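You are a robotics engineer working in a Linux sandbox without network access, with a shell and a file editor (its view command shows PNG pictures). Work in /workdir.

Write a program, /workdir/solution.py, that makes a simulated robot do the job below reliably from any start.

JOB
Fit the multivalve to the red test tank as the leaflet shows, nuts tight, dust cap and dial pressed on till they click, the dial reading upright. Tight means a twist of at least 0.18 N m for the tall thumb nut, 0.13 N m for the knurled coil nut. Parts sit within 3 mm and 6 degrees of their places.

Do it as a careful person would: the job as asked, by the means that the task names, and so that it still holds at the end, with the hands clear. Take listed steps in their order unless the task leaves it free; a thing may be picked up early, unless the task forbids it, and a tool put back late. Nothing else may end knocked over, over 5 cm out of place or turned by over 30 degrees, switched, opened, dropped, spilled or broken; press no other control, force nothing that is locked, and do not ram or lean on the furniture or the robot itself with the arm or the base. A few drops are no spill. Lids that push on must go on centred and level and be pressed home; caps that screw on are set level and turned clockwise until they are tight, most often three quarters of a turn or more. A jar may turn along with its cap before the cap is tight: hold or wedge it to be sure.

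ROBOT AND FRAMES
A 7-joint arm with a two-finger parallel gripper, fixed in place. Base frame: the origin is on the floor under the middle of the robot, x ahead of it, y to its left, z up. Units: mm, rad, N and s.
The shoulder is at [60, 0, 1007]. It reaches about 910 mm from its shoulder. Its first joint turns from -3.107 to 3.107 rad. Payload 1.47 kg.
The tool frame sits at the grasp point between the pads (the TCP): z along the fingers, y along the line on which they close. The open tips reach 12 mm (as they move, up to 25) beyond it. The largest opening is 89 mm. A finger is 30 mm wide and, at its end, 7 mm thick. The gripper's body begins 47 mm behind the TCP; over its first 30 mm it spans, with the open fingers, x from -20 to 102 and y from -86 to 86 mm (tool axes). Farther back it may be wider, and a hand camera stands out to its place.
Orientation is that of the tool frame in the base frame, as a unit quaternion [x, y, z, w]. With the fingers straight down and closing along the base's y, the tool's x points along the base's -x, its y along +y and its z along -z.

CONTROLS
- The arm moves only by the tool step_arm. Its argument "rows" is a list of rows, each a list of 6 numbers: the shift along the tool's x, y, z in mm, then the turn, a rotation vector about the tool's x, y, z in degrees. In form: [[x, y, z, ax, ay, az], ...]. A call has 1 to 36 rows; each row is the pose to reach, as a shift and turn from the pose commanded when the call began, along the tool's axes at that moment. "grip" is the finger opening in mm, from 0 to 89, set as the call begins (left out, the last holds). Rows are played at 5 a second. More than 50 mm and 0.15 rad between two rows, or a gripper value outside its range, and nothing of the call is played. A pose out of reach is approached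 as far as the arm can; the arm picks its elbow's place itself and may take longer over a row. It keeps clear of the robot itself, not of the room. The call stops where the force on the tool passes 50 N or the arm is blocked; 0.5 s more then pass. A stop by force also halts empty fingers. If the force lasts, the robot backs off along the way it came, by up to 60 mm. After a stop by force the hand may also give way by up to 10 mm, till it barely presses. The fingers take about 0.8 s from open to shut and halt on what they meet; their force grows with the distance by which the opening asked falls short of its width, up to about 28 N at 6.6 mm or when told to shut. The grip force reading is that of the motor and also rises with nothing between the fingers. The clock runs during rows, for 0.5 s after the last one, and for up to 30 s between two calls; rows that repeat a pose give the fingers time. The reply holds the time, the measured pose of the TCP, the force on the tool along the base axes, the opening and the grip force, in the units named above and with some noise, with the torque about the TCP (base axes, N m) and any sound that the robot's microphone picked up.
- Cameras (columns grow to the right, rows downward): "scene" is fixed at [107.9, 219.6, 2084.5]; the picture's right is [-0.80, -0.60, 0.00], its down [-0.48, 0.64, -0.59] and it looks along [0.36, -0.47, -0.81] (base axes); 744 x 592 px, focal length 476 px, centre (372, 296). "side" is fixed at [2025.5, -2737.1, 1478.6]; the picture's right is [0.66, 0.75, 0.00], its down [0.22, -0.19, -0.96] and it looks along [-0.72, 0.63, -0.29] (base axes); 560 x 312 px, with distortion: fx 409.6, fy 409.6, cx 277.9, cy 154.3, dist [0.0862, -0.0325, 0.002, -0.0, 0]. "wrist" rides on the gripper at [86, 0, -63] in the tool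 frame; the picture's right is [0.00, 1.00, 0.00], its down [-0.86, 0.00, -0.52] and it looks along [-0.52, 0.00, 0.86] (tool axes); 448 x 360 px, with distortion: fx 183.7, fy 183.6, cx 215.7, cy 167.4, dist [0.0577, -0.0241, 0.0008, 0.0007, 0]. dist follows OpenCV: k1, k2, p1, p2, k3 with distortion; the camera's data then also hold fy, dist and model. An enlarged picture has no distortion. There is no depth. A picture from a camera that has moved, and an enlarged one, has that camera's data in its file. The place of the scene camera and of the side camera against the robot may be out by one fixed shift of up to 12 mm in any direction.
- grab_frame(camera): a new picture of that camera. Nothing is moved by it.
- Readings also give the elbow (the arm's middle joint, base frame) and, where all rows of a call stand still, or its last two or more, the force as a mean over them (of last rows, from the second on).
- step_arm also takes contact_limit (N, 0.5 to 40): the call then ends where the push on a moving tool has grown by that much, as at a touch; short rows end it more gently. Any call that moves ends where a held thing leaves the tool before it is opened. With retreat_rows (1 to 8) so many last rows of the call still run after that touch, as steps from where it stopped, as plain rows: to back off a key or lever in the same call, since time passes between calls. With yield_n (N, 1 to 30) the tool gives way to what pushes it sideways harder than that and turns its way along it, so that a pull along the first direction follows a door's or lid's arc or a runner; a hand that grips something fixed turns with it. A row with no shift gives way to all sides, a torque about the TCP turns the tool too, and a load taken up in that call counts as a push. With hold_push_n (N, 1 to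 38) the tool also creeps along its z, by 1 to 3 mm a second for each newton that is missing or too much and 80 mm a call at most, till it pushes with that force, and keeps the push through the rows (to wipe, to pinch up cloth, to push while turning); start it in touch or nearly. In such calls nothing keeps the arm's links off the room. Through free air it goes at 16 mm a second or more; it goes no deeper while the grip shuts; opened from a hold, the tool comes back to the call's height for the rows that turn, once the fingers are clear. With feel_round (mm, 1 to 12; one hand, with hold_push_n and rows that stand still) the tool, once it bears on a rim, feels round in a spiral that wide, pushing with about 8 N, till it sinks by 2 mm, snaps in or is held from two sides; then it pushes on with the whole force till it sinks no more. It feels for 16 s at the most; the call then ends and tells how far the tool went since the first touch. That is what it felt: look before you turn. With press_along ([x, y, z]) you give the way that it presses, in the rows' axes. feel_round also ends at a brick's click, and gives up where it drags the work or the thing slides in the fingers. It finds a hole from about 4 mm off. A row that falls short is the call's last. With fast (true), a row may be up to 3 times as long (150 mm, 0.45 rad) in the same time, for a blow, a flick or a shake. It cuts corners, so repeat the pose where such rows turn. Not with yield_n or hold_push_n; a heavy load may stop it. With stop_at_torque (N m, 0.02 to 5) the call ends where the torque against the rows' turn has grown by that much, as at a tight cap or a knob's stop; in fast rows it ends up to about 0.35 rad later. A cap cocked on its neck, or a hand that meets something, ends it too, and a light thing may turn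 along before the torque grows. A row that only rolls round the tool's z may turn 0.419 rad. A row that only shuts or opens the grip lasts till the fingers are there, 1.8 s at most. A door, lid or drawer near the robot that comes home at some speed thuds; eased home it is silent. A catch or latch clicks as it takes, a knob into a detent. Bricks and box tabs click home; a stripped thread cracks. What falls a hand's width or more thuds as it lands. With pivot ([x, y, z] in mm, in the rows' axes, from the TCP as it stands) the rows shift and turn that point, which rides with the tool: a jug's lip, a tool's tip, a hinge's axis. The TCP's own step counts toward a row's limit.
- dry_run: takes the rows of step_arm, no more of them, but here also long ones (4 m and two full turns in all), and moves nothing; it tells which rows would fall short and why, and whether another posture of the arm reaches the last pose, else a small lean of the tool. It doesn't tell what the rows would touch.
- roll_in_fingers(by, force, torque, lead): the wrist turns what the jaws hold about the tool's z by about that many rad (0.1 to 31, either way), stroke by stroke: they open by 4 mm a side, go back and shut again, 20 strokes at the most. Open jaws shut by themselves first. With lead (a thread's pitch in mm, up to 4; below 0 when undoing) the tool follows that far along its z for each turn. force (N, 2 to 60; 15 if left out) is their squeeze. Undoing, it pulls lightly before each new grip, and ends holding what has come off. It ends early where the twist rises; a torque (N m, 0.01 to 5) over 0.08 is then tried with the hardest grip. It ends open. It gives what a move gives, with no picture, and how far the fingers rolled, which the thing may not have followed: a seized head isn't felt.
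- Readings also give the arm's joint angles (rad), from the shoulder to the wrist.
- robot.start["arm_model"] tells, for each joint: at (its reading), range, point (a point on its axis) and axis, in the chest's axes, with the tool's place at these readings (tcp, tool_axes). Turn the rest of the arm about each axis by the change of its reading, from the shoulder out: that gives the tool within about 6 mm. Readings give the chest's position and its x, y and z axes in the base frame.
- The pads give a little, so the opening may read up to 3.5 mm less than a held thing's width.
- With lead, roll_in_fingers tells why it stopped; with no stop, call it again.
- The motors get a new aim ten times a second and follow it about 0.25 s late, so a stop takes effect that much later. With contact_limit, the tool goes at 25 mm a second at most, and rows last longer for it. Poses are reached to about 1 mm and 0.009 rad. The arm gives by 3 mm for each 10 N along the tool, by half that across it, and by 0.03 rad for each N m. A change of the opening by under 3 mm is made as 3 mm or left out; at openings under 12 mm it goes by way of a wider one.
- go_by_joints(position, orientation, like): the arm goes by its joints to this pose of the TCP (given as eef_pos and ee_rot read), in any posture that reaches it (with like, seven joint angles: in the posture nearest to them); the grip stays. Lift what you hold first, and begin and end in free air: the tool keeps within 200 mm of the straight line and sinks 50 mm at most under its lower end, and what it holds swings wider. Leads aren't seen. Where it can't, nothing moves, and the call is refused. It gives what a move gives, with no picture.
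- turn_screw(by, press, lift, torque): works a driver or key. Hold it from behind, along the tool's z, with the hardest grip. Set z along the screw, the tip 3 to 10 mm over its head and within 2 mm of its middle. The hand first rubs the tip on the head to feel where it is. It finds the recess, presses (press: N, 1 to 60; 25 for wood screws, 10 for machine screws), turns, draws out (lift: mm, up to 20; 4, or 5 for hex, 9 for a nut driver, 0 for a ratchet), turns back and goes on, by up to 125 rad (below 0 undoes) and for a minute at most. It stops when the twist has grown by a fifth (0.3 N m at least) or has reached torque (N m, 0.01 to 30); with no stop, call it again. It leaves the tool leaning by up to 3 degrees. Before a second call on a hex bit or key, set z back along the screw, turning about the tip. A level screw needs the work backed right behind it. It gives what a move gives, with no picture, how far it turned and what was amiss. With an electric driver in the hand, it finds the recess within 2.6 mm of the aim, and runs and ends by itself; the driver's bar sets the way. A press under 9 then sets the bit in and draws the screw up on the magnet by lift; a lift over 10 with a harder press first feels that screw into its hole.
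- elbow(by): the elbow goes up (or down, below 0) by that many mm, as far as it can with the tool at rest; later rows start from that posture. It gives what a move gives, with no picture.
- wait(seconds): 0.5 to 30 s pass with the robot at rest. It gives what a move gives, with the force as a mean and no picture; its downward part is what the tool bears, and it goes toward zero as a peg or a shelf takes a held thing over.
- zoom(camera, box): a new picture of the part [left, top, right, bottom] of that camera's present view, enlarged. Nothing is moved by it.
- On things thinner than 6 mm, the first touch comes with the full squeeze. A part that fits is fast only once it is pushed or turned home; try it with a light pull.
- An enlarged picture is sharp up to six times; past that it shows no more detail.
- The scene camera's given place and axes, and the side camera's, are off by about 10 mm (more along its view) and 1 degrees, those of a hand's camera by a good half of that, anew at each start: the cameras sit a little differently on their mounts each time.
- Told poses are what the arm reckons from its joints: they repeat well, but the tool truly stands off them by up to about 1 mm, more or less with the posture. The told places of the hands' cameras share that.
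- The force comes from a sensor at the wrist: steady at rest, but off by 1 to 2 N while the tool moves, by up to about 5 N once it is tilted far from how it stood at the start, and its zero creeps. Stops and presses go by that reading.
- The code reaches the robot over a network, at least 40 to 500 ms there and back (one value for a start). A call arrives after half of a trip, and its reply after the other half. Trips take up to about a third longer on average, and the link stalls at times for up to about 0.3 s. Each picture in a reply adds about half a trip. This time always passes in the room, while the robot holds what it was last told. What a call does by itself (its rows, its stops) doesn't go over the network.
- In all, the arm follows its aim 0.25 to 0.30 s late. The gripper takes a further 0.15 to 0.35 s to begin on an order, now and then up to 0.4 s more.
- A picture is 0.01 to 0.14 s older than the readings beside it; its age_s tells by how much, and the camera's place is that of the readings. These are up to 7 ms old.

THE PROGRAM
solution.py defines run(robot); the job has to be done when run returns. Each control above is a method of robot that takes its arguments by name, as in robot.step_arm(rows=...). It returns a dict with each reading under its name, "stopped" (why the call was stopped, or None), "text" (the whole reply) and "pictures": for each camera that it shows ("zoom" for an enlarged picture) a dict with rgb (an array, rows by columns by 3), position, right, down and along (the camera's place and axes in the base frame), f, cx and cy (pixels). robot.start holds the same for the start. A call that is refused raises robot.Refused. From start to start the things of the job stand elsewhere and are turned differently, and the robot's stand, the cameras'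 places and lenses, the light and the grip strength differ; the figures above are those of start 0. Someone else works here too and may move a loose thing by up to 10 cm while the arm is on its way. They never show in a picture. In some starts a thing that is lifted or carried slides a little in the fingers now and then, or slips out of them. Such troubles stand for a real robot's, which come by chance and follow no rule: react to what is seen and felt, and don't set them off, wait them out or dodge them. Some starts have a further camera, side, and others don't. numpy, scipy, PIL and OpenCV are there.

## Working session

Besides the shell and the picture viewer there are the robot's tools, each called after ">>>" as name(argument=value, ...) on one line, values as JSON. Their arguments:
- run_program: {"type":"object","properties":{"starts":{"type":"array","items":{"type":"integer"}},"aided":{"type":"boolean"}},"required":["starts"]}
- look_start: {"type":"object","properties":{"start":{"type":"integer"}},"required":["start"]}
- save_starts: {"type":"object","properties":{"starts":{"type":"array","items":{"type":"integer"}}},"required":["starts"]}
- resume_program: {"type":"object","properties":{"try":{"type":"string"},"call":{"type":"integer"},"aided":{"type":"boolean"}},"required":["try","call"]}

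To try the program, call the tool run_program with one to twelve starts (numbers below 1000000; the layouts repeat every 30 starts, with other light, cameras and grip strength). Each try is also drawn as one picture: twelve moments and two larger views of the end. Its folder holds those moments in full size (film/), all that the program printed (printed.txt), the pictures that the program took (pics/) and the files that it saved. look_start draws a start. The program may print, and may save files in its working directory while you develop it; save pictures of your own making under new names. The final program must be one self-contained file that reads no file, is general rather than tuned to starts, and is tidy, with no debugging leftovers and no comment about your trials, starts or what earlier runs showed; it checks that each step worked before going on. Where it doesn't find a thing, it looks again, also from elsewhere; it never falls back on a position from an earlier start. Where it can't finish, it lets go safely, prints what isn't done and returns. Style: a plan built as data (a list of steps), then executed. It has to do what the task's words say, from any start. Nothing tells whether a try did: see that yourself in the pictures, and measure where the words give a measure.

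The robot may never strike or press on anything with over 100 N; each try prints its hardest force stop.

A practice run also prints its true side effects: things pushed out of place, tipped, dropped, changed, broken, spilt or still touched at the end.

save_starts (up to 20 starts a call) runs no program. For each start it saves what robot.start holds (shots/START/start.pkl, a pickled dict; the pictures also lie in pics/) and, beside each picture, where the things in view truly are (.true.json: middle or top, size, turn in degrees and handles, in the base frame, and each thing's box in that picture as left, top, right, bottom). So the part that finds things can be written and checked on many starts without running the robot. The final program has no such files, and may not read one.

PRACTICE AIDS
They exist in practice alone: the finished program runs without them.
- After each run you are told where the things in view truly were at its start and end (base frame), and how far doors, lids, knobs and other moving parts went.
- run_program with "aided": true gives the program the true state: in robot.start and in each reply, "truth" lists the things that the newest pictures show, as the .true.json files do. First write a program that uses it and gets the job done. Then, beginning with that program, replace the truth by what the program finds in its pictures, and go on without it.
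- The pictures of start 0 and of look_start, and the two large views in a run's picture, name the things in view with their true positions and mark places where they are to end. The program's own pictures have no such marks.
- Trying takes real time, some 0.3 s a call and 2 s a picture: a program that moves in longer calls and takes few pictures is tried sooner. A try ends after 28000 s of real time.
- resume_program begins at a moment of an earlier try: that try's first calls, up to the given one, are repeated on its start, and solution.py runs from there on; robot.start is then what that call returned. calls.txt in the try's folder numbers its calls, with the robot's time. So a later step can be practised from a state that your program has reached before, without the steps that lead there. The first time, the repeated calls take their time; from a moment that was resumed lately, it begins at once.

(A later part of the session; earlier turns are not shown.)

```bash
cd /workdir && cat src/10_geometry.py src/20_shapes.py
```

```text
"""Fits the multivalve to the red test tank in the order of the leaflet.

The wrist camera is calibrated on the tank, and every part is located by fitting the
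edges of its shape to enlarged pictures. Lengths are in mm, poses are 4 x 4 matrices.
"""
from dataclasses import dataclass
from functools import lru_cache, reduce
from itertools import islice

import cv2
import numpy as np
from scipy import ndimage
from scipy.spatial.transform import Rotation

X, Y, Z = np.eye(3)
DEG = np.pi / 180


# ---------------------------------------------------------------- poses
# Most of these helpers also take stacks of vectors and poses.

def length(v):
    return np.linalg.norm(v, axis=-1)


def unit(v):
    return v / (length(v)[..., None] + 1e-12)


def dot(a, b):
    return (a * b).sum(-1)


def wrap(angle):
    return (angle + np.pi) % (2 * np.pi) - np.pi


def heading(v):
    return np.arctan2(v[..., 1], v[..., 0])


def between(a, b):
    return np.arccos(np.clip(dot(unit(a), unit(b)), -1, 1))


def circle(count):
    return np.arange(count) * 2 * np.pi / count


def choices(*values):
    """All combinations of the values, as one flat array for each of the lists."""
    return [column.ravel() for column in np.meshgrid(*values, indexing="ij")]


def shift(x, y=None, z=None):
    vector = np.asarray(x, float) if y is None else np.stack(np.broadcast_arrays(x, y, z), -1)
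    pose = np.zeros(vector.shape[:-1] + (4, 4)) + np.eye(4)
    pose[..., :3, 3] = vector
    return pose


def turn(vector, angle=None):
    """A turn by a rotation vector, or about a direction by an angle."""
    vector = np.asarray(vector if angle is None else vector * np.asarray(angle)[..., None], float)
    pose = shift(np.zeros_like(vector))
    pose[..., :3, :3] = Rotation.from_rotvec(vector.reshape(-1, 3)).as_matrix().reshape(vector.shape + (3,))
    return pose


def turn_of(pose):
    return Rotation.from_matrix(pose[..., :3, :3]).as_rotvec()


def turn_between(a, b):
    """The rotation vector of the shortest turn from direction a to direction b."""
    return unit(np.cross(a, b)) * between(a, b)[..., None]


def inverse(pose):
    return np.linalg.inv(pose)


def place(pose):
    return pose[..., :3, 3]


def axis(pose):
    return pose[..., :3, 2]


def yaw_of(pose):
    return heading(pose[..., :3, 0])


def apply(pose, points):
    points = np.asarray(points, float)
    offset = place(pose)[..., None, :] if pose.ndim > 2 and points.ndim > 1 else place(pose)
    return points @ np.swapaxes(pose[..., :3, :3], -1, -2) + offset


def put_at(pose, point):
    return shift(point - place(pose)) @ pose


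def raised(pose, by):
    return shift(0, 0, by) @ pose


def swung(pose, vector, pivot):
    """The pose after a turn about a point, both given in the base frame."""
    return shift(pivot) @ turn(vector) @ shift(-pivot) @ pose


def nudged(pose, change):
    """The pose after a shift and a turn, both given along its own axes."""
    return pose @ put_at(turn(change[3:6]), change[:3])


def gap(start, end):
    """The shift and the turn from one pose to another, along the axes of the first."""
    step = inverse(start) @ end
    return np.concatenate([place(step), turn_of(step)], -1)


def pointing_down(yaw):
    """A tool pose with the fingers straight down and the camera towards yaw."""
    return turn(Z, yaw) @ turn(X, np.pi)


# ---------------------------------------------------------------- solids

@dataclass(frozen=True)
class Tube:
    """An upright cylinder. edges: t top rim, b bottom rim, s sides, T and B the bore's rims."""
    x: float
    y: float
    radius: float
    low: float
    high: float
    bore: float = 0.0
    edges: str = "tsb"

    def distance(self, x, y, z):
        rho = np.sqrt((x - self.x) ** 2 + (y - self.y) ** 2)
        across = np.maximum(rho - self.radius, self.bore - rho) if self.bore else rho - self.radius
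        return beyond(across, np.maximum(self.low - z, z - self.high))

    def blocks(self, eye, rays, grow):
        ox, oy = eye[0] - self.x, eye[1] - self.y
        a = rays[:, 0] ** 2 + rays[:, 1] ** 2 + 1e-9
        middle = -(ox * rays[:, 0] + oy * rays[:, 1]) / a

        def half_chord(radius):
            return np.sqrt(np.maximum(middle ** 2 - (ox * ox + oy * oy - radius ** 2) / a, 0))

        ends = (np.array([[self.low - grow], [self.high + grow]]) - eye[2]) / (rays[:, 2] + 1e-9)
        half = half_chord(self.radius + grow)
        enter = np.maximum(np.maximum(ends.min(0), middle - half), 0)
        leave = np.minimum(np.minimum(ends.max(0), middle + half), 1)
        hit = enter < leave
        if self.bore:
            half = half_chord(self.bore - grow)
            hit &= (enter < middle - half) | (leave > middle + half)
        return hit

    def outline(self, eye, spacing):
        pieces = []
        for code, radius, z in (("t", self.radius, self.high), ("b", self.radius, self.low),
                                ("T", self.bore, self.high), ("B", self.bore, self.low)):
            if code in self.edges:
                count = int(np.clip(2 * np.pi * radius / spacing, 12, 120))
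                angles = circle(count)
                cos, sin = np.cos(angles), np.sin(angles)
                pieces.append(np.c_[self.x + radius * cos, self.y + radius * sin,
                                    np.full(count, z), -sin, cos, np.zeros(count)])
        away = np.hypot(eye[0] - self.x, eye[1] - self.y)
        if "s" in self.edges and away > 1.3 * self.radius:
            for side in (-1, 1):
                angle = np.arctan2(eye[1] - self.y, eye[0] - self.x) + side * np.arccos(self.radius / away)
                x, y = self.x + self.radius * np.cos(angle), self.y + self.radius * np.sin(angle)
                pieces.append(segment((x, y, self.low), (x, y, self.high), spacing))
        return pieces

    def hull(self):
        angles, heights = choices(circle(24), (self.low, self.high))
        return np.c_[self.x + self.radius * np.cos(angles), self.y + self.radius * np.sin(angles), heights]


@dataclass(frozen=True)
class Block:
    """A box between two corners. edges names the axes along which its edges show."""
    low: tuple
    high: tuple
    edges: str = "xyz"

    def distance(self, *coordinates):
        return beyond(*(np.maximum(low - at, at - high) for at, low, high in zip(coordinates, self.low, self.high)))

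    def blocks(self, eye, rays, grow):
        a = (np.array(self.low) - grow - eye) / (rays + 1e-9)
        b = (np.array(self.high) + grow - eye) / (rays + 1e-9)
        return np.maximum(np.minimum(a, b).max(1), 0) < np.minimum(np.maximum(a, b).min(1), 1)

    def outline(self, eye, spacing):
        corners = self.hull()
        return [segment(corners[i], corners[i | bit], spacing)
                for name, bit in zip("xyz", (4, 2, 1)) if name in self.edges
                for i in range(8) if not i & bit]

    def hull(self):
        return np.array(choices(*zip(self.low, self.high)), float).T


def beyond(*gaps):
    """The distance to a solid from the gaps along its axes; it is negative inside."""
    return np.sqrt(sum(np.maximum(gap, 0) ** 2 for gap in gaps)) + np.minimum(reduce(np.maximum, gaps), 0)


def segment(a, b, spacing):
    """Points along a line, each followed by the line's direction."""
    a, b = np.asarray(a, float), np.asarray(b, float)
    count = int(np.clip(length(b - a) / spacing, 1, 60))
    steps = (np.arange(count)[:, None] + 0.5) / count
    return np.c_[a + (b - a) * steps, np.tile(unit(b - a), (count, 1))]


@lru_cache(maxsize=256)
def hull_of(shape):
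    return np.vstack([solid.hull() for solid in shape])


def middle_of(shape, pose):
    hull = hull_of(shape)
    return apply(pose, (hull.min(0) + hull.max(0)) / 2)


def radius_of(shape):
    return length(hull_of(shape) - middle_of(shape, np.eye(4))).max()


def distance_to(shape, pose, points):
    local = np.ascontiguousarray(np.moveaxis(apply(inverse(pose), points), -1, 0), np.float32)
    return reduce(np.minimum, (solid.distance(*local) for solid in shape))


def hidden_by(shape, pose, eye, points, grow):
    """Which points are hidden from the eye by the shape, taken larger by grow."""
    back = inverse(pose)
    eye = apply(back, eye)
    rays = apply(back, points) - eye
    hidden = np.zeros(len(rays), bool)
    for solid in shape:
        hidden |= solid.blocks(eye, rays, grow)
    return hidden


# ---------------------------------------------------------------- the things of the job
# The tank's frame lies on its flange: x along the studs, y away from the label, z up.
# A part's frame lies on its axis at its underside; the valve's lies on top of its flange.

TANK_HEIGHT = 70.0
TANK_RADIUS = 85.0
STUDS = (-62.7, 70.3)
VALVE_SEAT = 11.0
DIAL_BOSS = (-17.5, 0.0)
FILLER = (17.8, -23.2)
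COIL_POST = (20.8, 17.2)

TANK = (Tube(0, 0, 40.1, -8, 0, edges="t"),
        Tube(0, 0, 20.3, 0, 2.5, 17.9, "T"),
        *(Tube(x, 0, 9.9, -18, 4.8, edges="t") for x in STUDS),
        *(Tube(x, 0, 2.6, 5, 18, edges="") for x in STUDS),
        Tube(0, 0, TANK_RADIUS, -66, -17, edges=""),
        Tube(0, 0, 76, -17, -10, edges=""),
        Block((-81, -81, -70), (81, 81, -66), ""),
        *(Tube(x, y, 7.5, -66, -60, edges="") for x in (-71, 71) for y in (-71, 71)))

VALVE = (Tube(0, 0, 39.9, -5.8, 0),
         *(Tube(x, 0, 11.3, -5.8, 0, 3.3, "tsbT") for x in STUDS),
         Block((-55, -9, -5.8), (-39, 9, 0), "x"),
         Block((39, -9, -5.8), (63, 9, 0), "x"),
         Tube(*DIAL_BOSS, 16.1, 0, 14.8, edges="ts"),
         Tube(*DIAL_BOSS, 13.6, 14.8, 20.4, edges="t"),
         Tube(*FILLER, 9.7, 0, 11, edges=""),
         Tube(*FILLER, 7.0, 11, 20.5, 4.0, "sT"),
         Tube(*COIL_POST, 8.7, 0, 6.5, edges=""),
         Tube(*COIL_POST, 6.0, 6.5, 32.8, edges="ts"),
         Tube(*COIL_POST, 2.5, 32.8, 40, edges=""),
         Tube(0, 0, 16, -62, -5.8, edges=""))
VALVE_STAND = (Tube(0, 0, 24.5, 0, 64, edges=""), Block((-41, -33, 0), (41, 33, 9), ""))

RING = (Tube(0, 0, 28, 0.4, 4.6, 21.4, "tsbTB"),)
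RING_STAND = (Block((-33, -7, 4), (33, 7, 11)), Block((-35, -14, 0), (35, 14, 4)))

THUMB_NUT = (Tube(0, 0, 10.9, 0.2, 3.0, 3.2, "tsbB"),
             Tube(0, 0, 7.1, 3.0, 22.2, edges="sb"),
             Tube(0, 0, 12.8, 22.2, 34.8, 3.0, "tsbT"))
DUST_CAP = (Tube(0, 0, 10.9, 0, 10, 8.0, "sbB"), Tube(0, 0, 10.9, 10, 15.8, edges="ts"))
DIAL = (Tube(0, 0, 18.5, 0, 6.5, 14.3, "sbB"), Tube(0, 0, 18.5, 6.5, 15.3, edges="s"),
        Tube(0, 0, 16.8, 15.3, 16.2, edges="t"))
COIL = (Tube(0, 0, 14, 0.2, 26.8, 6.6, "tsbTB"), Block((-6, 12, 13), (6, 18, 25)))
COIL_NUT = (Tube(0, 0, 11.2, 0.2, 14.8, 3.0, "tsbT"),)

# The leaflet's frame lies at the middle of its foot, leaning back with the board.
LEAFLET_LEAN = turn(-X * 33 * DEG)
LEAFLET = (Block((-218, -3, -8), (218, 110, 320)),)


# The work place beyond the white line, in the tank's frame.
NEXT_PLACE = (Block((350, -230, -70), (900, 500, -25), ""), Block((380, 70, -70), (900, 500, 230), ""))


@dataclass(frozen=True, eq=False)
class Kind:
    """A kind of part: band holds the heights between which the fingers take it across its radius."""
    name: str
    shape: tuple
    radius: float
    height: float
    band: tuple
    colour: str
    keyed: bool = False


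SEAL = Kind("seal ring", RING, 28.0, 5.0, (0.0, 5.0), "green")
BODY = Kind("multivalve", VALVE, 39.7, 40.0, (-5.8, 0.0), "yellow", keyed=True)
NUT = Kind("thumb nut", THUMB_NUT, 12.6, 35.0, (22.0, 35.0), "grey")
CAP = Kind("dust cap", DUST_CAP, 10.9, 15.8, (0.0, 15.8), "yellow")
GAUGE = Kind("dial", DIAL, 18.5, 16.2, (0.0, 16.2), "grey", keyed=True)
MAGNET = Kind("coil", COIL, 14.0, 27.0, (13.0, 25.0), "blue", keyed=True)
KNOB = Kind("coil nut", COIL_NUT, 11.3, 15.0, (0.0, 15.0), "grey")
HOLDER = Kind("ring stand", RING_STAND, 38.0, 11.0, (0.0, 0.0), "grey")
SMALL_KINDS = (SEAL, NUT, CAP, GAUGE, MAGNET, KNOB)


def tip_reach(opening):
    """How far the fingertips stand beyond the TCP."""
    return float(np.sqrt(55.0 ** 2 - ((opening - 18) / 2) ** 2) - 30)


@lru_cache(maxsize=64)
def hand_in_view(opening):
    """The fingers and the gripper's body, as far as the wrist camera sees them."""
    tip, half = tip_reach(opening), opening / 2
    solids = [Block((-24, -54, -150), (24, 54, -46))]
    for side in (-1, 1):
        for x, inner, outer, low, high in ((16, 0, 7, tip - 42, tip), (8, 7, 14, tip - 55, tip - 8),
                                           (15, -4, 43, -75, tip - 42)):
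            ys = sorted((side * (half + inner), side * (half + outer)))
            solids.append(Block((-x, ys[0], low), (x, ys[1], high)))
    return tuple(solids)


def skin(low, high, spacing, room=0.0):
    """Points all over a box, each followed by the room that it needs."""
    points = np.array(choices(*[np.linspace(a, b, int(np.ceil((b - a) / spacing)) + 1)
                                for a, b in zip(low, high)])).T
    points = points[((points == low) | (points == high)).any(1)]
    return np.c_[points, np.full(len(points), room)]


@lru_cache(maxsize=64)
def hand_points(opening, width):
    """The hand with its camera in the tool's frame, as points with the room that they need.

    The fingers are taken both at the opening and shut to the width.
    """
    tip, half = tip_reach(opening), opening / 2
    finger = np.vstack([skin((-15, half, tip - 16), (15, half + 7, tip), 4.3),
                        skin((-15, width / 2, tip_reach(width)), (15, width / 2 + 7, tip_reach(width)), 4.3),
                        skin((-15, half + 7, tip - 42), (15, half + 7, tip - 22), 7.5),
                        skin((-8, half + 14, tip - 36), (8, half + 14, tip - 8), 8),
                        *(skin((-15, half + out, tip - back), (15, half + out, tip - back), 10, 1)
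                          for out, back in ((0, 42), (10, 42), (20, 40), (31, 49), (42, 58), (42, 72), (42, 85)))])
    return np.vstack([finger, finger * (1, -1, 1, 1),
                      skin((-20, -50, -75), (20, 50, -49), 13, 3),
                      skin((-33, -48, -145), (33, 48, -80), 22, 7),
                      skin((-53, -28, -113), (-53, 28, -77), 12, 3),
                      skin((34, -22, -83), (100, 22, -49), 12, 3),
                      [(0, 0, z, 48) for z in (-160, -200, -240)]])
```

```bash
cd /workdir && cat src/30_picture.py src/40_arm.py
```

```text
# ---------------------------------------------------------------- pictures and edge fitting

class Picture:
    """One camera picture. mount is the camera's error of place, shared by all of its pictures."""

    def __init__(self, data, mount=None, tool=None, opening=None):
        self.rgb = np.asarray(data["rgb"])
        self.smooth = cv2.GaussianBlur(self.rgb.astype(np.float32), (0, 0), 0.8)
        self.focal = np.array([data["f"], data.get("fy", data["f"])], float)
        self.centre = np.array([data["cx"], data["cy"]], float)
        self.dist = np.array(data.get("dist", np.zeros(5)), float)
        self.told = shift(data["position"])
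        axes = np.c_[data["right"], data["down"], data["along"]]
        self.told[:3, :3] = Rotation.from_matrix(axes).as_matrix()
        self.mount = np.zeros(6) if mount is None else mount
        self.tool, self.opening = tool, opening
        self.slopes = {}

    @property
    def pose(self):
        return nudged(self.told, self.mount)

    @property
    def eye(self):
        return place(self.pose)

    def project(self, points, pose=None):
        """Pixel places of points; those far outside the view land far outside the picture."""
        local = apply(inverse(self.pose if pose is None else pose), points)
        flat = local[..., :2] / np.maximum(local[..., 2:], 1e-3)
        if self.dist.any():
            k1, k2, p1, p2, _ = self.dist
            x, y = flat[..., 0], flat[..., 1]
            r2 = np.minimum(x * x + y * y, 3.0)
            gain = 1 + k1 * r2 + k2 * r2 * r2
            bent = np.stack([x * gain + 2 * p1 * x * y + p2 * (r2 + 2 * x * x),
                             y * gain + p1 * (r2 + 2 * y * y) + 2 * p2 * x * y], -1)
            flat = np.where(r2[..., None] < 3.0, bent, flat * 10)
        return np.clip(flat * self.focal + self.centre - 0.5, -3e4, 3e4)

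    def rays(self, pixels):
        flat = (np.asarray(pixels, float).reshape(-1, 2) + 0.5 - self.centre) / self.focal
        if self.dist.any():
            flat = cv2.undistortPoints(flat[:, None], np.eye(3), self.dist)[:, 0]
        return unit(np.c_[flat, np.ones(len(flat))] @ self.pose[:3, :3].T)

    def on_level(self, pixels, height):
        rays = self.rays(pixels)
        return self.eye + rays * (height - self.eye[2]) / np.minimum(rays[:, 2:], -1e-3)

    def scale_at(self, point):
        """Pixels for each mm at that point."""
        return self.focal[0] / max((point - self.eye) @ axis(self.pose), 20.0)

    def shows(self, pixels, border=2):
        height, width = self.rgb.shape[:2]
        return ((pixels[..., 0] > border) & (pixels[..., 0] < width - 1 - border)
                & (pixels[..., 1] > border) & (pixels[..., 1] < height - 1 - border))

    def slope_field(self, blur):
        """Products of the colour slopes (uu, uv, vv) after a blur of that many pixels."""
        blur = round(max(blur, 0.7) * 2) / 2
        if blur not in self.slopes:
            image = cv2.GaussianBlur(np.sqrt(self.rgb.astype(np.float32) + 8) * 22, (0, 0), blur)
            du, dv = (cv2.Sobel(image, -1, *order) * (blur / 8) for order in ((1, 0), (0, 1)))
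            self.slopes[blur] = np.dstack([(a * b).mean(2) for a, b in ((du, du), (du, dv), (dv, dv))])
        return self.slopes[blur]

    def hides(self, points, others=(), grow=0.4):
        """Which points lie behind the hand, taken larger by grow, or behind other things."""
        hidden = np.zeros(len(points), bool)
        eye = self.eye
        if self.tool is not None:
            hidden |= hidden_by(hand_in_view(round(self.opening, 1)), self.tool, eye, points, grow)
        for shape, pose in others:
            hidden |= hidden_by(shape, pose, eye, points, -0.3)
        return hidden


def sample(image, pixels):
    """Values of an image at an array of pixel places."""
    flat = pixels.reshape(-1, 2).astype(np.float32)
    padded = np.resize(flat, (-(-len(flat) // 1024), 1024, 2))
    values = cv2.remap(image, padded, None, cv2.INTER_LINEAR, borderMode=cv2.BORDER_REPLICATE)
    return values.reshape(-1, *image.shape[2:])[:len(flat)].reshape(pixels.shape[:-1] + image.shape[2:])


def visible_edges(picture, shape, pose, others, spacing):
    """Edge points of a shape that the picture shows: own places, pixels and pixel normals."""
    eye = apply(inverse(pose), picture.eye)
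    edges = np.vstack([piece for solid in shape for piece in solid.outline(eye, spacing)])
    edges = edges[~hidden_by(shape, np.eye(4), eye, edges[:, :3], -0.05)]
    points = apply(pose, edges[:, :3])
    pixels = picture.project(points)
    keep = picture.shows(pixels) & ~picture.hides(points, others)
    edges, pixels = edges[keep], pixels[keep]
    along = unit(picture.project(apply(pose, edges[:, :3] + 0.05 * edges[:, 3:])) - pixels)
    return edges[:, :3], pixels, along[:, ::-1] * (1, -1)


def nearest_edges(picture, pixels, normals, reach):
    """Offset along each normal to a strong edge within reach pixels, and the edge's strength."""
    span = int(np.ceil(reach)) + 2
    steps = np.arange(-span, span + 1)
    line = pixels[:, None] + normals[:, None] * steps[None, :, None]
    along = (normals[:, ::-1] * (1, -1))[:, None]
    profile = np.mean([sample(picture.smooth, line + along * k) for k in (-3, -1.5, 0, 1.5, 3)], axis=0)
    profile = np.sqrt(profile + 8) * 22
    slope = np.linalg.norm(profile[:, 2:] - profile[:, :-2], axis=2) / 3.5
    middle, before, after = slope[:, 1:-1], slope[:, :-2], slope[:, 2:]
    peak = (middle >= before) & (middle > after)
    worth = peak * middle / (middle + 10) * np.exp(-(steps[2:-2] / (reach + 0.5)) ** 2)
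    index = np.arange(len(pixels)), worth.argmax(1)
    bend = np.minimum(before[index] + after[index] - 2 * middle[index], -1e-6)
    offset = steps[2:-2][index[1]] + np.clip(0.5 * (before[index] - after[index]) / bend, -1, 1)
    return offset, middle[index] * peak[index]


def grid(step, *reaches):
    """Shifts on a regular grid, up to the given reach along each axis."""
    return np.array(choices(*[np.arange(-(reach // step), reach // step + 1) * step for reach in reaches])).T


def edge_scores(pictures, shape, pose, shifts, step, others=()):
    """How well the shape's edges meet those of the pictures, for each shift of the pose."""
    total, count = np.zeros(len(shifts)), 0
    spacing = float(np.clip(np.ptp(hull_of(shape), axis=0).max() / 14, 1.8, 16.0))
    for picture in pictures:
        points, _, normals = visible_edges(picture, shape, pose, others, spacing)
        if len(points):
            pixels = picture.project(apply(pose, points) + shifts[:, None])
            field = sample(picture.slope_field(0.6 * step * picture.scale_at(place(pose))), pixels)
            u, v = normals.T
            across = np.maximum(field[..., 0] * u * u + 2 * field[..., 1] * u * v + field[..., 2] * v * v, 0)
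            along = np.sqrt(np.maximum(field[..., 0] + field[..., 2] - across, 0))
            across = np.sqrt(across)
            total += (np.maximum(across - along, 0) / (across + 5) * picture.shows(pixels)).sum(1)
            count += len(points)
    return total / (count + 10)


def search(pictures, shape, poses, shifts, step, others=(), keep=1):
    """The best of the poses, each at its best shift, as (score, pose) pairs."""
    found = []
    for pose in poses:
        scores = edge_scores(pictures, shape, pose, shifts, step, others)
        found.append((float(scores.max()), shift(shifts[scores.argmax()]) @ pose))
    return sorted(found, key=lambda pair: -pair[0])[:keep]


@dataclass
class Fit:
    """A fitted pose, the mean support of its edges (0 to 1) and the count of edge points in view."""
    pose: np.ndarray
    quality: float
    count: int

    @property
    def evidence(self):
        return (self.quality - 0.27) * self.count


def refine(pictures, shape, prior, slack, others=(), reaches=(3, 2, 1.2, 0.8, 0.6), axes=None):
    """Fits a shape's edges to pictures.

    slack holds the expected error of the prior pose along and about its own axes, or along and
    about those of the frame given as axes; a zero keeps that value fixed.
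    """
    slack = np.asarray(slack, float)
    frame = prior if axes is None else axes
    inside = inverse(frame) @ prior
    change = np.zeros(6)
    spacing = float(np.clip(np.ptp(hull_of(shape), axis=0).max() / 40, 1.0, 2.0))

    def moved(values):
        return nudged(frame, values) @ inside

    def errors(values):
        return np.concatenate([match.errors(moved(values)) for match in matches])

    for reach in reaches:
        matches = [match_edges(picture, shape, moved(change), others, spacing, reach) for picture in pictures]
        weights = np.concatenate([match.weights for match in matches])
        if len(weights) < 12:
            return Fit(moved(change), 0.0, len(weights))
        change = robust_step(errors, change, np.flatnonzero(slack), slack, weights, reach)
    matches = [match_edges(picture, shape, moved(change), others, spacing, 0.6) for picture in pictures]
    support = np.concatenate([match.support for match in matches])
    return Fit(moved(change), float(support.mean()) if len(support) else 0.0, len(support))


def locate(picture, shape, pose, shifts, slack, others=(), starts=5, axes=None):
    """Fits a shape near a pose, starting anew from each of the most promising shifts."""
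    scores = edge_scores([picture], shape, pose, shifts, 0.75, others)
    fits = []
    while len(fits) < starts and scores.max() > 0:
        best = shift(shifts[scores.argmax()])
        scores[length(shifts - place(best)) < 1.4] = 0
        fits.append(refine([picture], shape, best @ pose, slack, others, (1.0, 0.7, 0.6),
                           None if axes is None else best @ axes))
    return max(fits, key=lambda fit: fit.evidence, default=Fit(pose, 0.0, 0))


@dataclass
class Match:
    """Edge points of a shape, paired with the edges found beside them in a picture."""
    picture: Picture
    points: np.ndarray
    found: np.ndarray
    normals: np.ndarray
    weights: np.ndarray
    support: np.ndarray
    scale: float

    def errors(self, pose, camera=None):
        pixels = self.picture.project(apply(pose, self.points), camera)
        return ((pixels - self.found) * self.normals).sum(1) / self.scale


def match_edges(picture, shape, pose, others, spacing, reach):
    points, pixels, normals = visible_edges(picture, shape, pose, others, spacing)
    if not len(points):
        return Match(picture, points, pixels, normals, np.zeros(0), np.zeros(0), 1.0)
    scale = picture.scale_at(apply(pose, points.mean(0)))
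    offset, strength = nearest_edges(picture, pixels, normals, max(reach * scale, 1.5))
    weights = strength ** 2 / (strength ** 2 + 2.3 ** 2)
    support = weights * np.exp(-0.5 * (offset / max(0.4 * scale, 0.8)) ** 2)
    return Match(picture, points, pixels + normals * offset[:, None], normals, weights, support, scale)


def robust_step(errors, values, free, slack, weights, reach):
    """Reweighted least squares on errors (mm), with a pull of each value towards zero."""
    residual = errors(values)
    nudges = np.minimum(slack[free], 1.0) * 1e-3
    slopes = np.array([(errors(values + np.eye(len(values))[i] * step) - residual) / step
                       for i, step in zip(free, nudges)]).T
    step = np.zeros(len(free))
    for width in reach * np.array([1.0, 0.6, 0.4, 0.3, 0.3]):
        left = residual + slopes @ step
        trust = weights / (1 + (left / width) ** 2) ** 2 / max(0.8, reach) ** 2
        normal = slopes.T @ (slopes * trust[:, None]) + np.diag(slack[free] ** -2.0)
        step = -np.linalg.solve(normal, slopes.T @ (trust * residual) + values[free] / slack[free] ** 2)
    values = values.copy()
    values[free] += step
    return values


# ---------------------------------------------------------------- the arm

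EASY_STRETCH = 628.0
FULL_STRETCH = 641.0


class Setback(Exception):
    """A step did not go as planned and has to be tried anew."""


class Dropped(Setback):
    """The held part has left the fingers."""


@dataclass
class Posture:
    """How the arm stands, elbow up, for a tool pose or a stack of them (approximate)."""
    wrist: np.ndarray
    forearm: np.ndarray
    stretch: np.ndarray
    twist: np.ndarray
    bend: np.ndarray
    roll: np.ndarray

    @property
    def strain(self):
        """A cost that grows towards the joints' limits and is infinite beyond them."""
        twist = self.twist * np.minimum(np.abs(self.bend) / 0.5, 1)
        possible = ((self.stretch < FULL_STRETCH) & (self.stretch > 190) & (self.roll < 2.75)
                    & (self.bend > -1.2) & (self.bend < 2.3) & (twist < 1.35))
        cost = ((np.maximum(self.stretch - 620, 0) / 14) ** 2 + (np.maximum(260 - self.stretch, 0) / 50) ** 2
                + (self.roll / 2.3) ** 4 + (twist / 0.9) ** 2)
        return np.where(possible, cost, np.inf)


class Arm:
    """Moves the tool to poses in the base frame and keeps the latest readings."""

    def __init__(self, robot):
        self.robot = robot
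        self.sounds = []
        self.aim_known = True
        self._take(robot.start)
        self.aim = self.pose
        model = robot.start["arm_model"]
        joints = np.array(model["point"])
        self.shoulder = np.array(robot.start["chest position"]) + joints[0]
        self.upper_arm = length(joints[3] - joints[1])
        self.forearm = length(joints[5] - joints[3])
        hand_axis = np.array(model["axis"][6])
        hand = np.array(model["tcp"]) - joints[5]
        self.hand_length = hand @ hand_axis
        self.hand_offset = length(hand - hand_axis * self.hand_length)

    def _take(self, reply):
        self.reply = reply
        self.pose = shift(reply["eef_pos"])
        self.pose[:3, :3] = Rotation.from_quat(reply["ee_rot"]).as_matrix()
        self.opening = reply["opening"]
        self.force = np.array(reply.get("mean force", reply["contact_force"]), float)
        self.torque = np.array(reply["ft_torque"], float)
        self.sounds += [line for line in reply["text"].splitlines() if line.startswith("heard")]

    def heard(self, *sounds):
        return any(sound in line for line in self.sounds for sound in sounds)

    def call(self, control, **arguments):
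        """Runs a control that steers by itself; the aim is then where the tool stands."""
        self._take(getattr(self.robot, control)(**arguments))
        self.aim, self.aim_known = self.pose, False
        return self.reply["stopped"] or ""

    def rows(self, poses):
        steps = gap(self.aim, np.array(poses))
        return np.round(np.c_[steps[:, :3], steps[:, 3:] / DEG], 3).tolist()

    def step(self, poses, loaded=False, **options):
        """One step_arm call through the poses; returns why it stopped, if it did."""
        self._take(self.robot.step_arm(rows=self.rows(poses), **options))
        stop, miss = self.reply["stopped"] or "", gap(poses[-1], self.pose)
        if stop or "measured one" in self.reply["text"] or (length(miss[:3]) > 8 and not loaded):
            self.aim = self.pose
        elif loaded:
            self.aim = poses[-1]
        else:
            free = length(gap(self.aim, poses[-1])[:3]) > 8
            self.aim = nudged(poses[-1], miss if free and not self.aim_known else 0.2 * miss)
            self.aim_known |= free
        if "left the tool" in stop:
            raise Dropped("the part slipped out of the fingers")
        return stop

    def grip(self, opening):
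        self.step([self.aim] * 2, grip=float(np.clip(opening, 0, 89)))

    def follow(self, poses, stride=45.0, **options):
        """Plays poses in as many rows and calls as they need; returns why it stopped, if it did."""
        rows, last = [], self.aim
        for pose in poses:
            step = gap(last, pose)
            count = int(max(length(step[:3]) / stride, length(step[3:]) / 0.14)) + 1
            rows += [nudged(last, step * (k + 1) / count) for k in range(count)]
            last = pose
        while rows:
            too_far = length(gap(self.aim, np.array(rows[:35]))[:, 3:]) > 2.8
            count = too_far.argmax() + 1 if too_far.any() else len(too_far)
            part, rows = rows[:count], rows[count:]
            stop = self.step(part if rows else part + part[-1:], **options)
            if stop or length(place(self.pose) - place(part[-1])) > 8:
                return stop or "it fell short"
        return ""

    def go(self, poses, **options):
        stop = self.follow(poses, **options)
        if stop:
            raise Setback(f"the arm did not get through: {stop}")

    def trim(self, pose):
        """Takes up what the tool falls short of a pose."""
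        for _ in range(3):
            miss = gap(self.pose, pose)
            if length(miss[:3]) < 0.4 and length(miss[3:]) < 0.4 * DEG:
                return
            self.step([nudged(self.aim, miss)] * 2)

    def lower(self, end, limit, slow=6.0):
        """Moves straight to a pose, gently over the last mm; tells whether a touch ended it."""
        way = place(self.aim) - place(end)
        backs = np.linspace(min(slow, length(way)), 0, int(slow / 1.5) + 1)
        return bool(self.follow(shift(np.outer(backs, unit(way))) @ end, 5.0, contact_limit=limit))

    def push(self, force, zero):
        """Bears straight down with a force, and gives way to what pushes the tool aside."""
        load = self.force - zero
        outward = unit((place(self.pose) - self.shoulder) * (1, 1, 0))
        step = (load - force * Z) * (0.15, 0.15, 0.33) - 0.1 * (force - load[2]) * outward
        self.step([shift(step) @ self.aim] * 3, loaded=True)

    def reaches(self, poses):
        """Asks the robot whether it could go through the poses from where it stands."""
        picks = np.unique(np.linspace(0, len(poses) - 1, 30).round().astype(int))
        try:
            return "every row is in reach" in self.robot.dry_run(rows=self.rows([poses[k] for k in picks]))["text"]
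        except self.robot.Refused:
            return True

    def bearing(self, point):
        return heading(point - self.shoulder)

    def angles(self, pose):
        """The tool's lean from straight down, and its yaw, counted on from the arm's bearing."""
        lean = turn_between(-Z, axis(pose))
        bearing = self.bearing(place(pose))
        return lean, bearing + wrap(yaw_of(turn(-lean) @ pose) - bearing)

    def line(self, start, end, stride=45.0):
        """Poses from start to end, along a straight line, that keep the wrist off its stop."""
        (lean0, yaw0), (lean1, yaw1) = self.angles(start), self.angles(end)
        if start is self.aim:
            roll = self.reply["joint angles"][6]
            yaw0 += 2 * np.pi * np.round((self.bearing(place(start)) - roll - yaw0) / (2 * np.pi))
        if length(gap(start, end)[3:]) < 0.1:
            yaw1 = yaw0 + wrap(yaw1 - yaw0)
        way = place(end) - place(start)
        count = int(max(length(way) / stride, (length(lean1 - lean0) + abs(yaw1 - yaw0)) / 0.13)) + 1
        t = np.arange(1, count + 1) / count
        return (shift(place(start) + np.outer(t, way)) @ turn(lean0 + np.outer(t, lean1 - lean0))
                @ pointing_down(yaw0 + (yaw1 - yaw0) * t))

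    def leaning(self, poses, pivot, limit=EASY_STRETCH):
        """The poses, each leant outwards about a point of the tool as far as the reach needs."""
        pivots = (place(poses) + dot(poses[:, :3, :3], np.asarray(pivot)[..., None, :]))[:, None]
        sideways = unit(np.cross(pivots - self.shoulder, Z))
        options = swung(poses[:, None], sideways * np.arange(0, 50, 0.5)[:, None] * DEG, pivots)
        fits = self.posture(options).stretch <= np.reshape(limit, (-1, 1)) + 0.01
        return options[np.arange(len(poses)), fits.argmax(1)]

    def posture(self, pose):
        z = axis(pose)
        level = unit((place(pose) - self.shoulder) * (1, 1, 0))
        outward = dot(turn(turn_between(-Z, z))[..., :3, :3], level[..., None, :])
        for _ in range(5):
            wrist = place(pose) - z * self.hand_length - outward * self.hand_offset
            stretch = length(wrist - self.shoulder)
            line = unit(wrist - self.shoulder)
            side = unit(np.cross(Z, line))
            cosine = (stretch ** 2 + self.forearm ** 2 - self.upper_arm ** 2) / (2 * stretch * self.forearm)
            droop = np.arccos(np.clip(cosine, -1, 1))[..., None] + 0.22
            forearm = line * np.cos(droop) + np.cross(side, line) * np.sin(droop)
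            across = unit(forearm - z * dot(forearm, z)[..., None])
            outward = unit(outward + across * np.sign(dot(across, outward) + 1e-9)[..., None])
        return Posture(wrist, forearm, stretch, twist=between(np.cross(outward, z), side),
                       bend=np.arctan2(dot(forearm, outward), dot(forearm, z)),
                       roll=between(outward, pose[..., :3, 0]))
```

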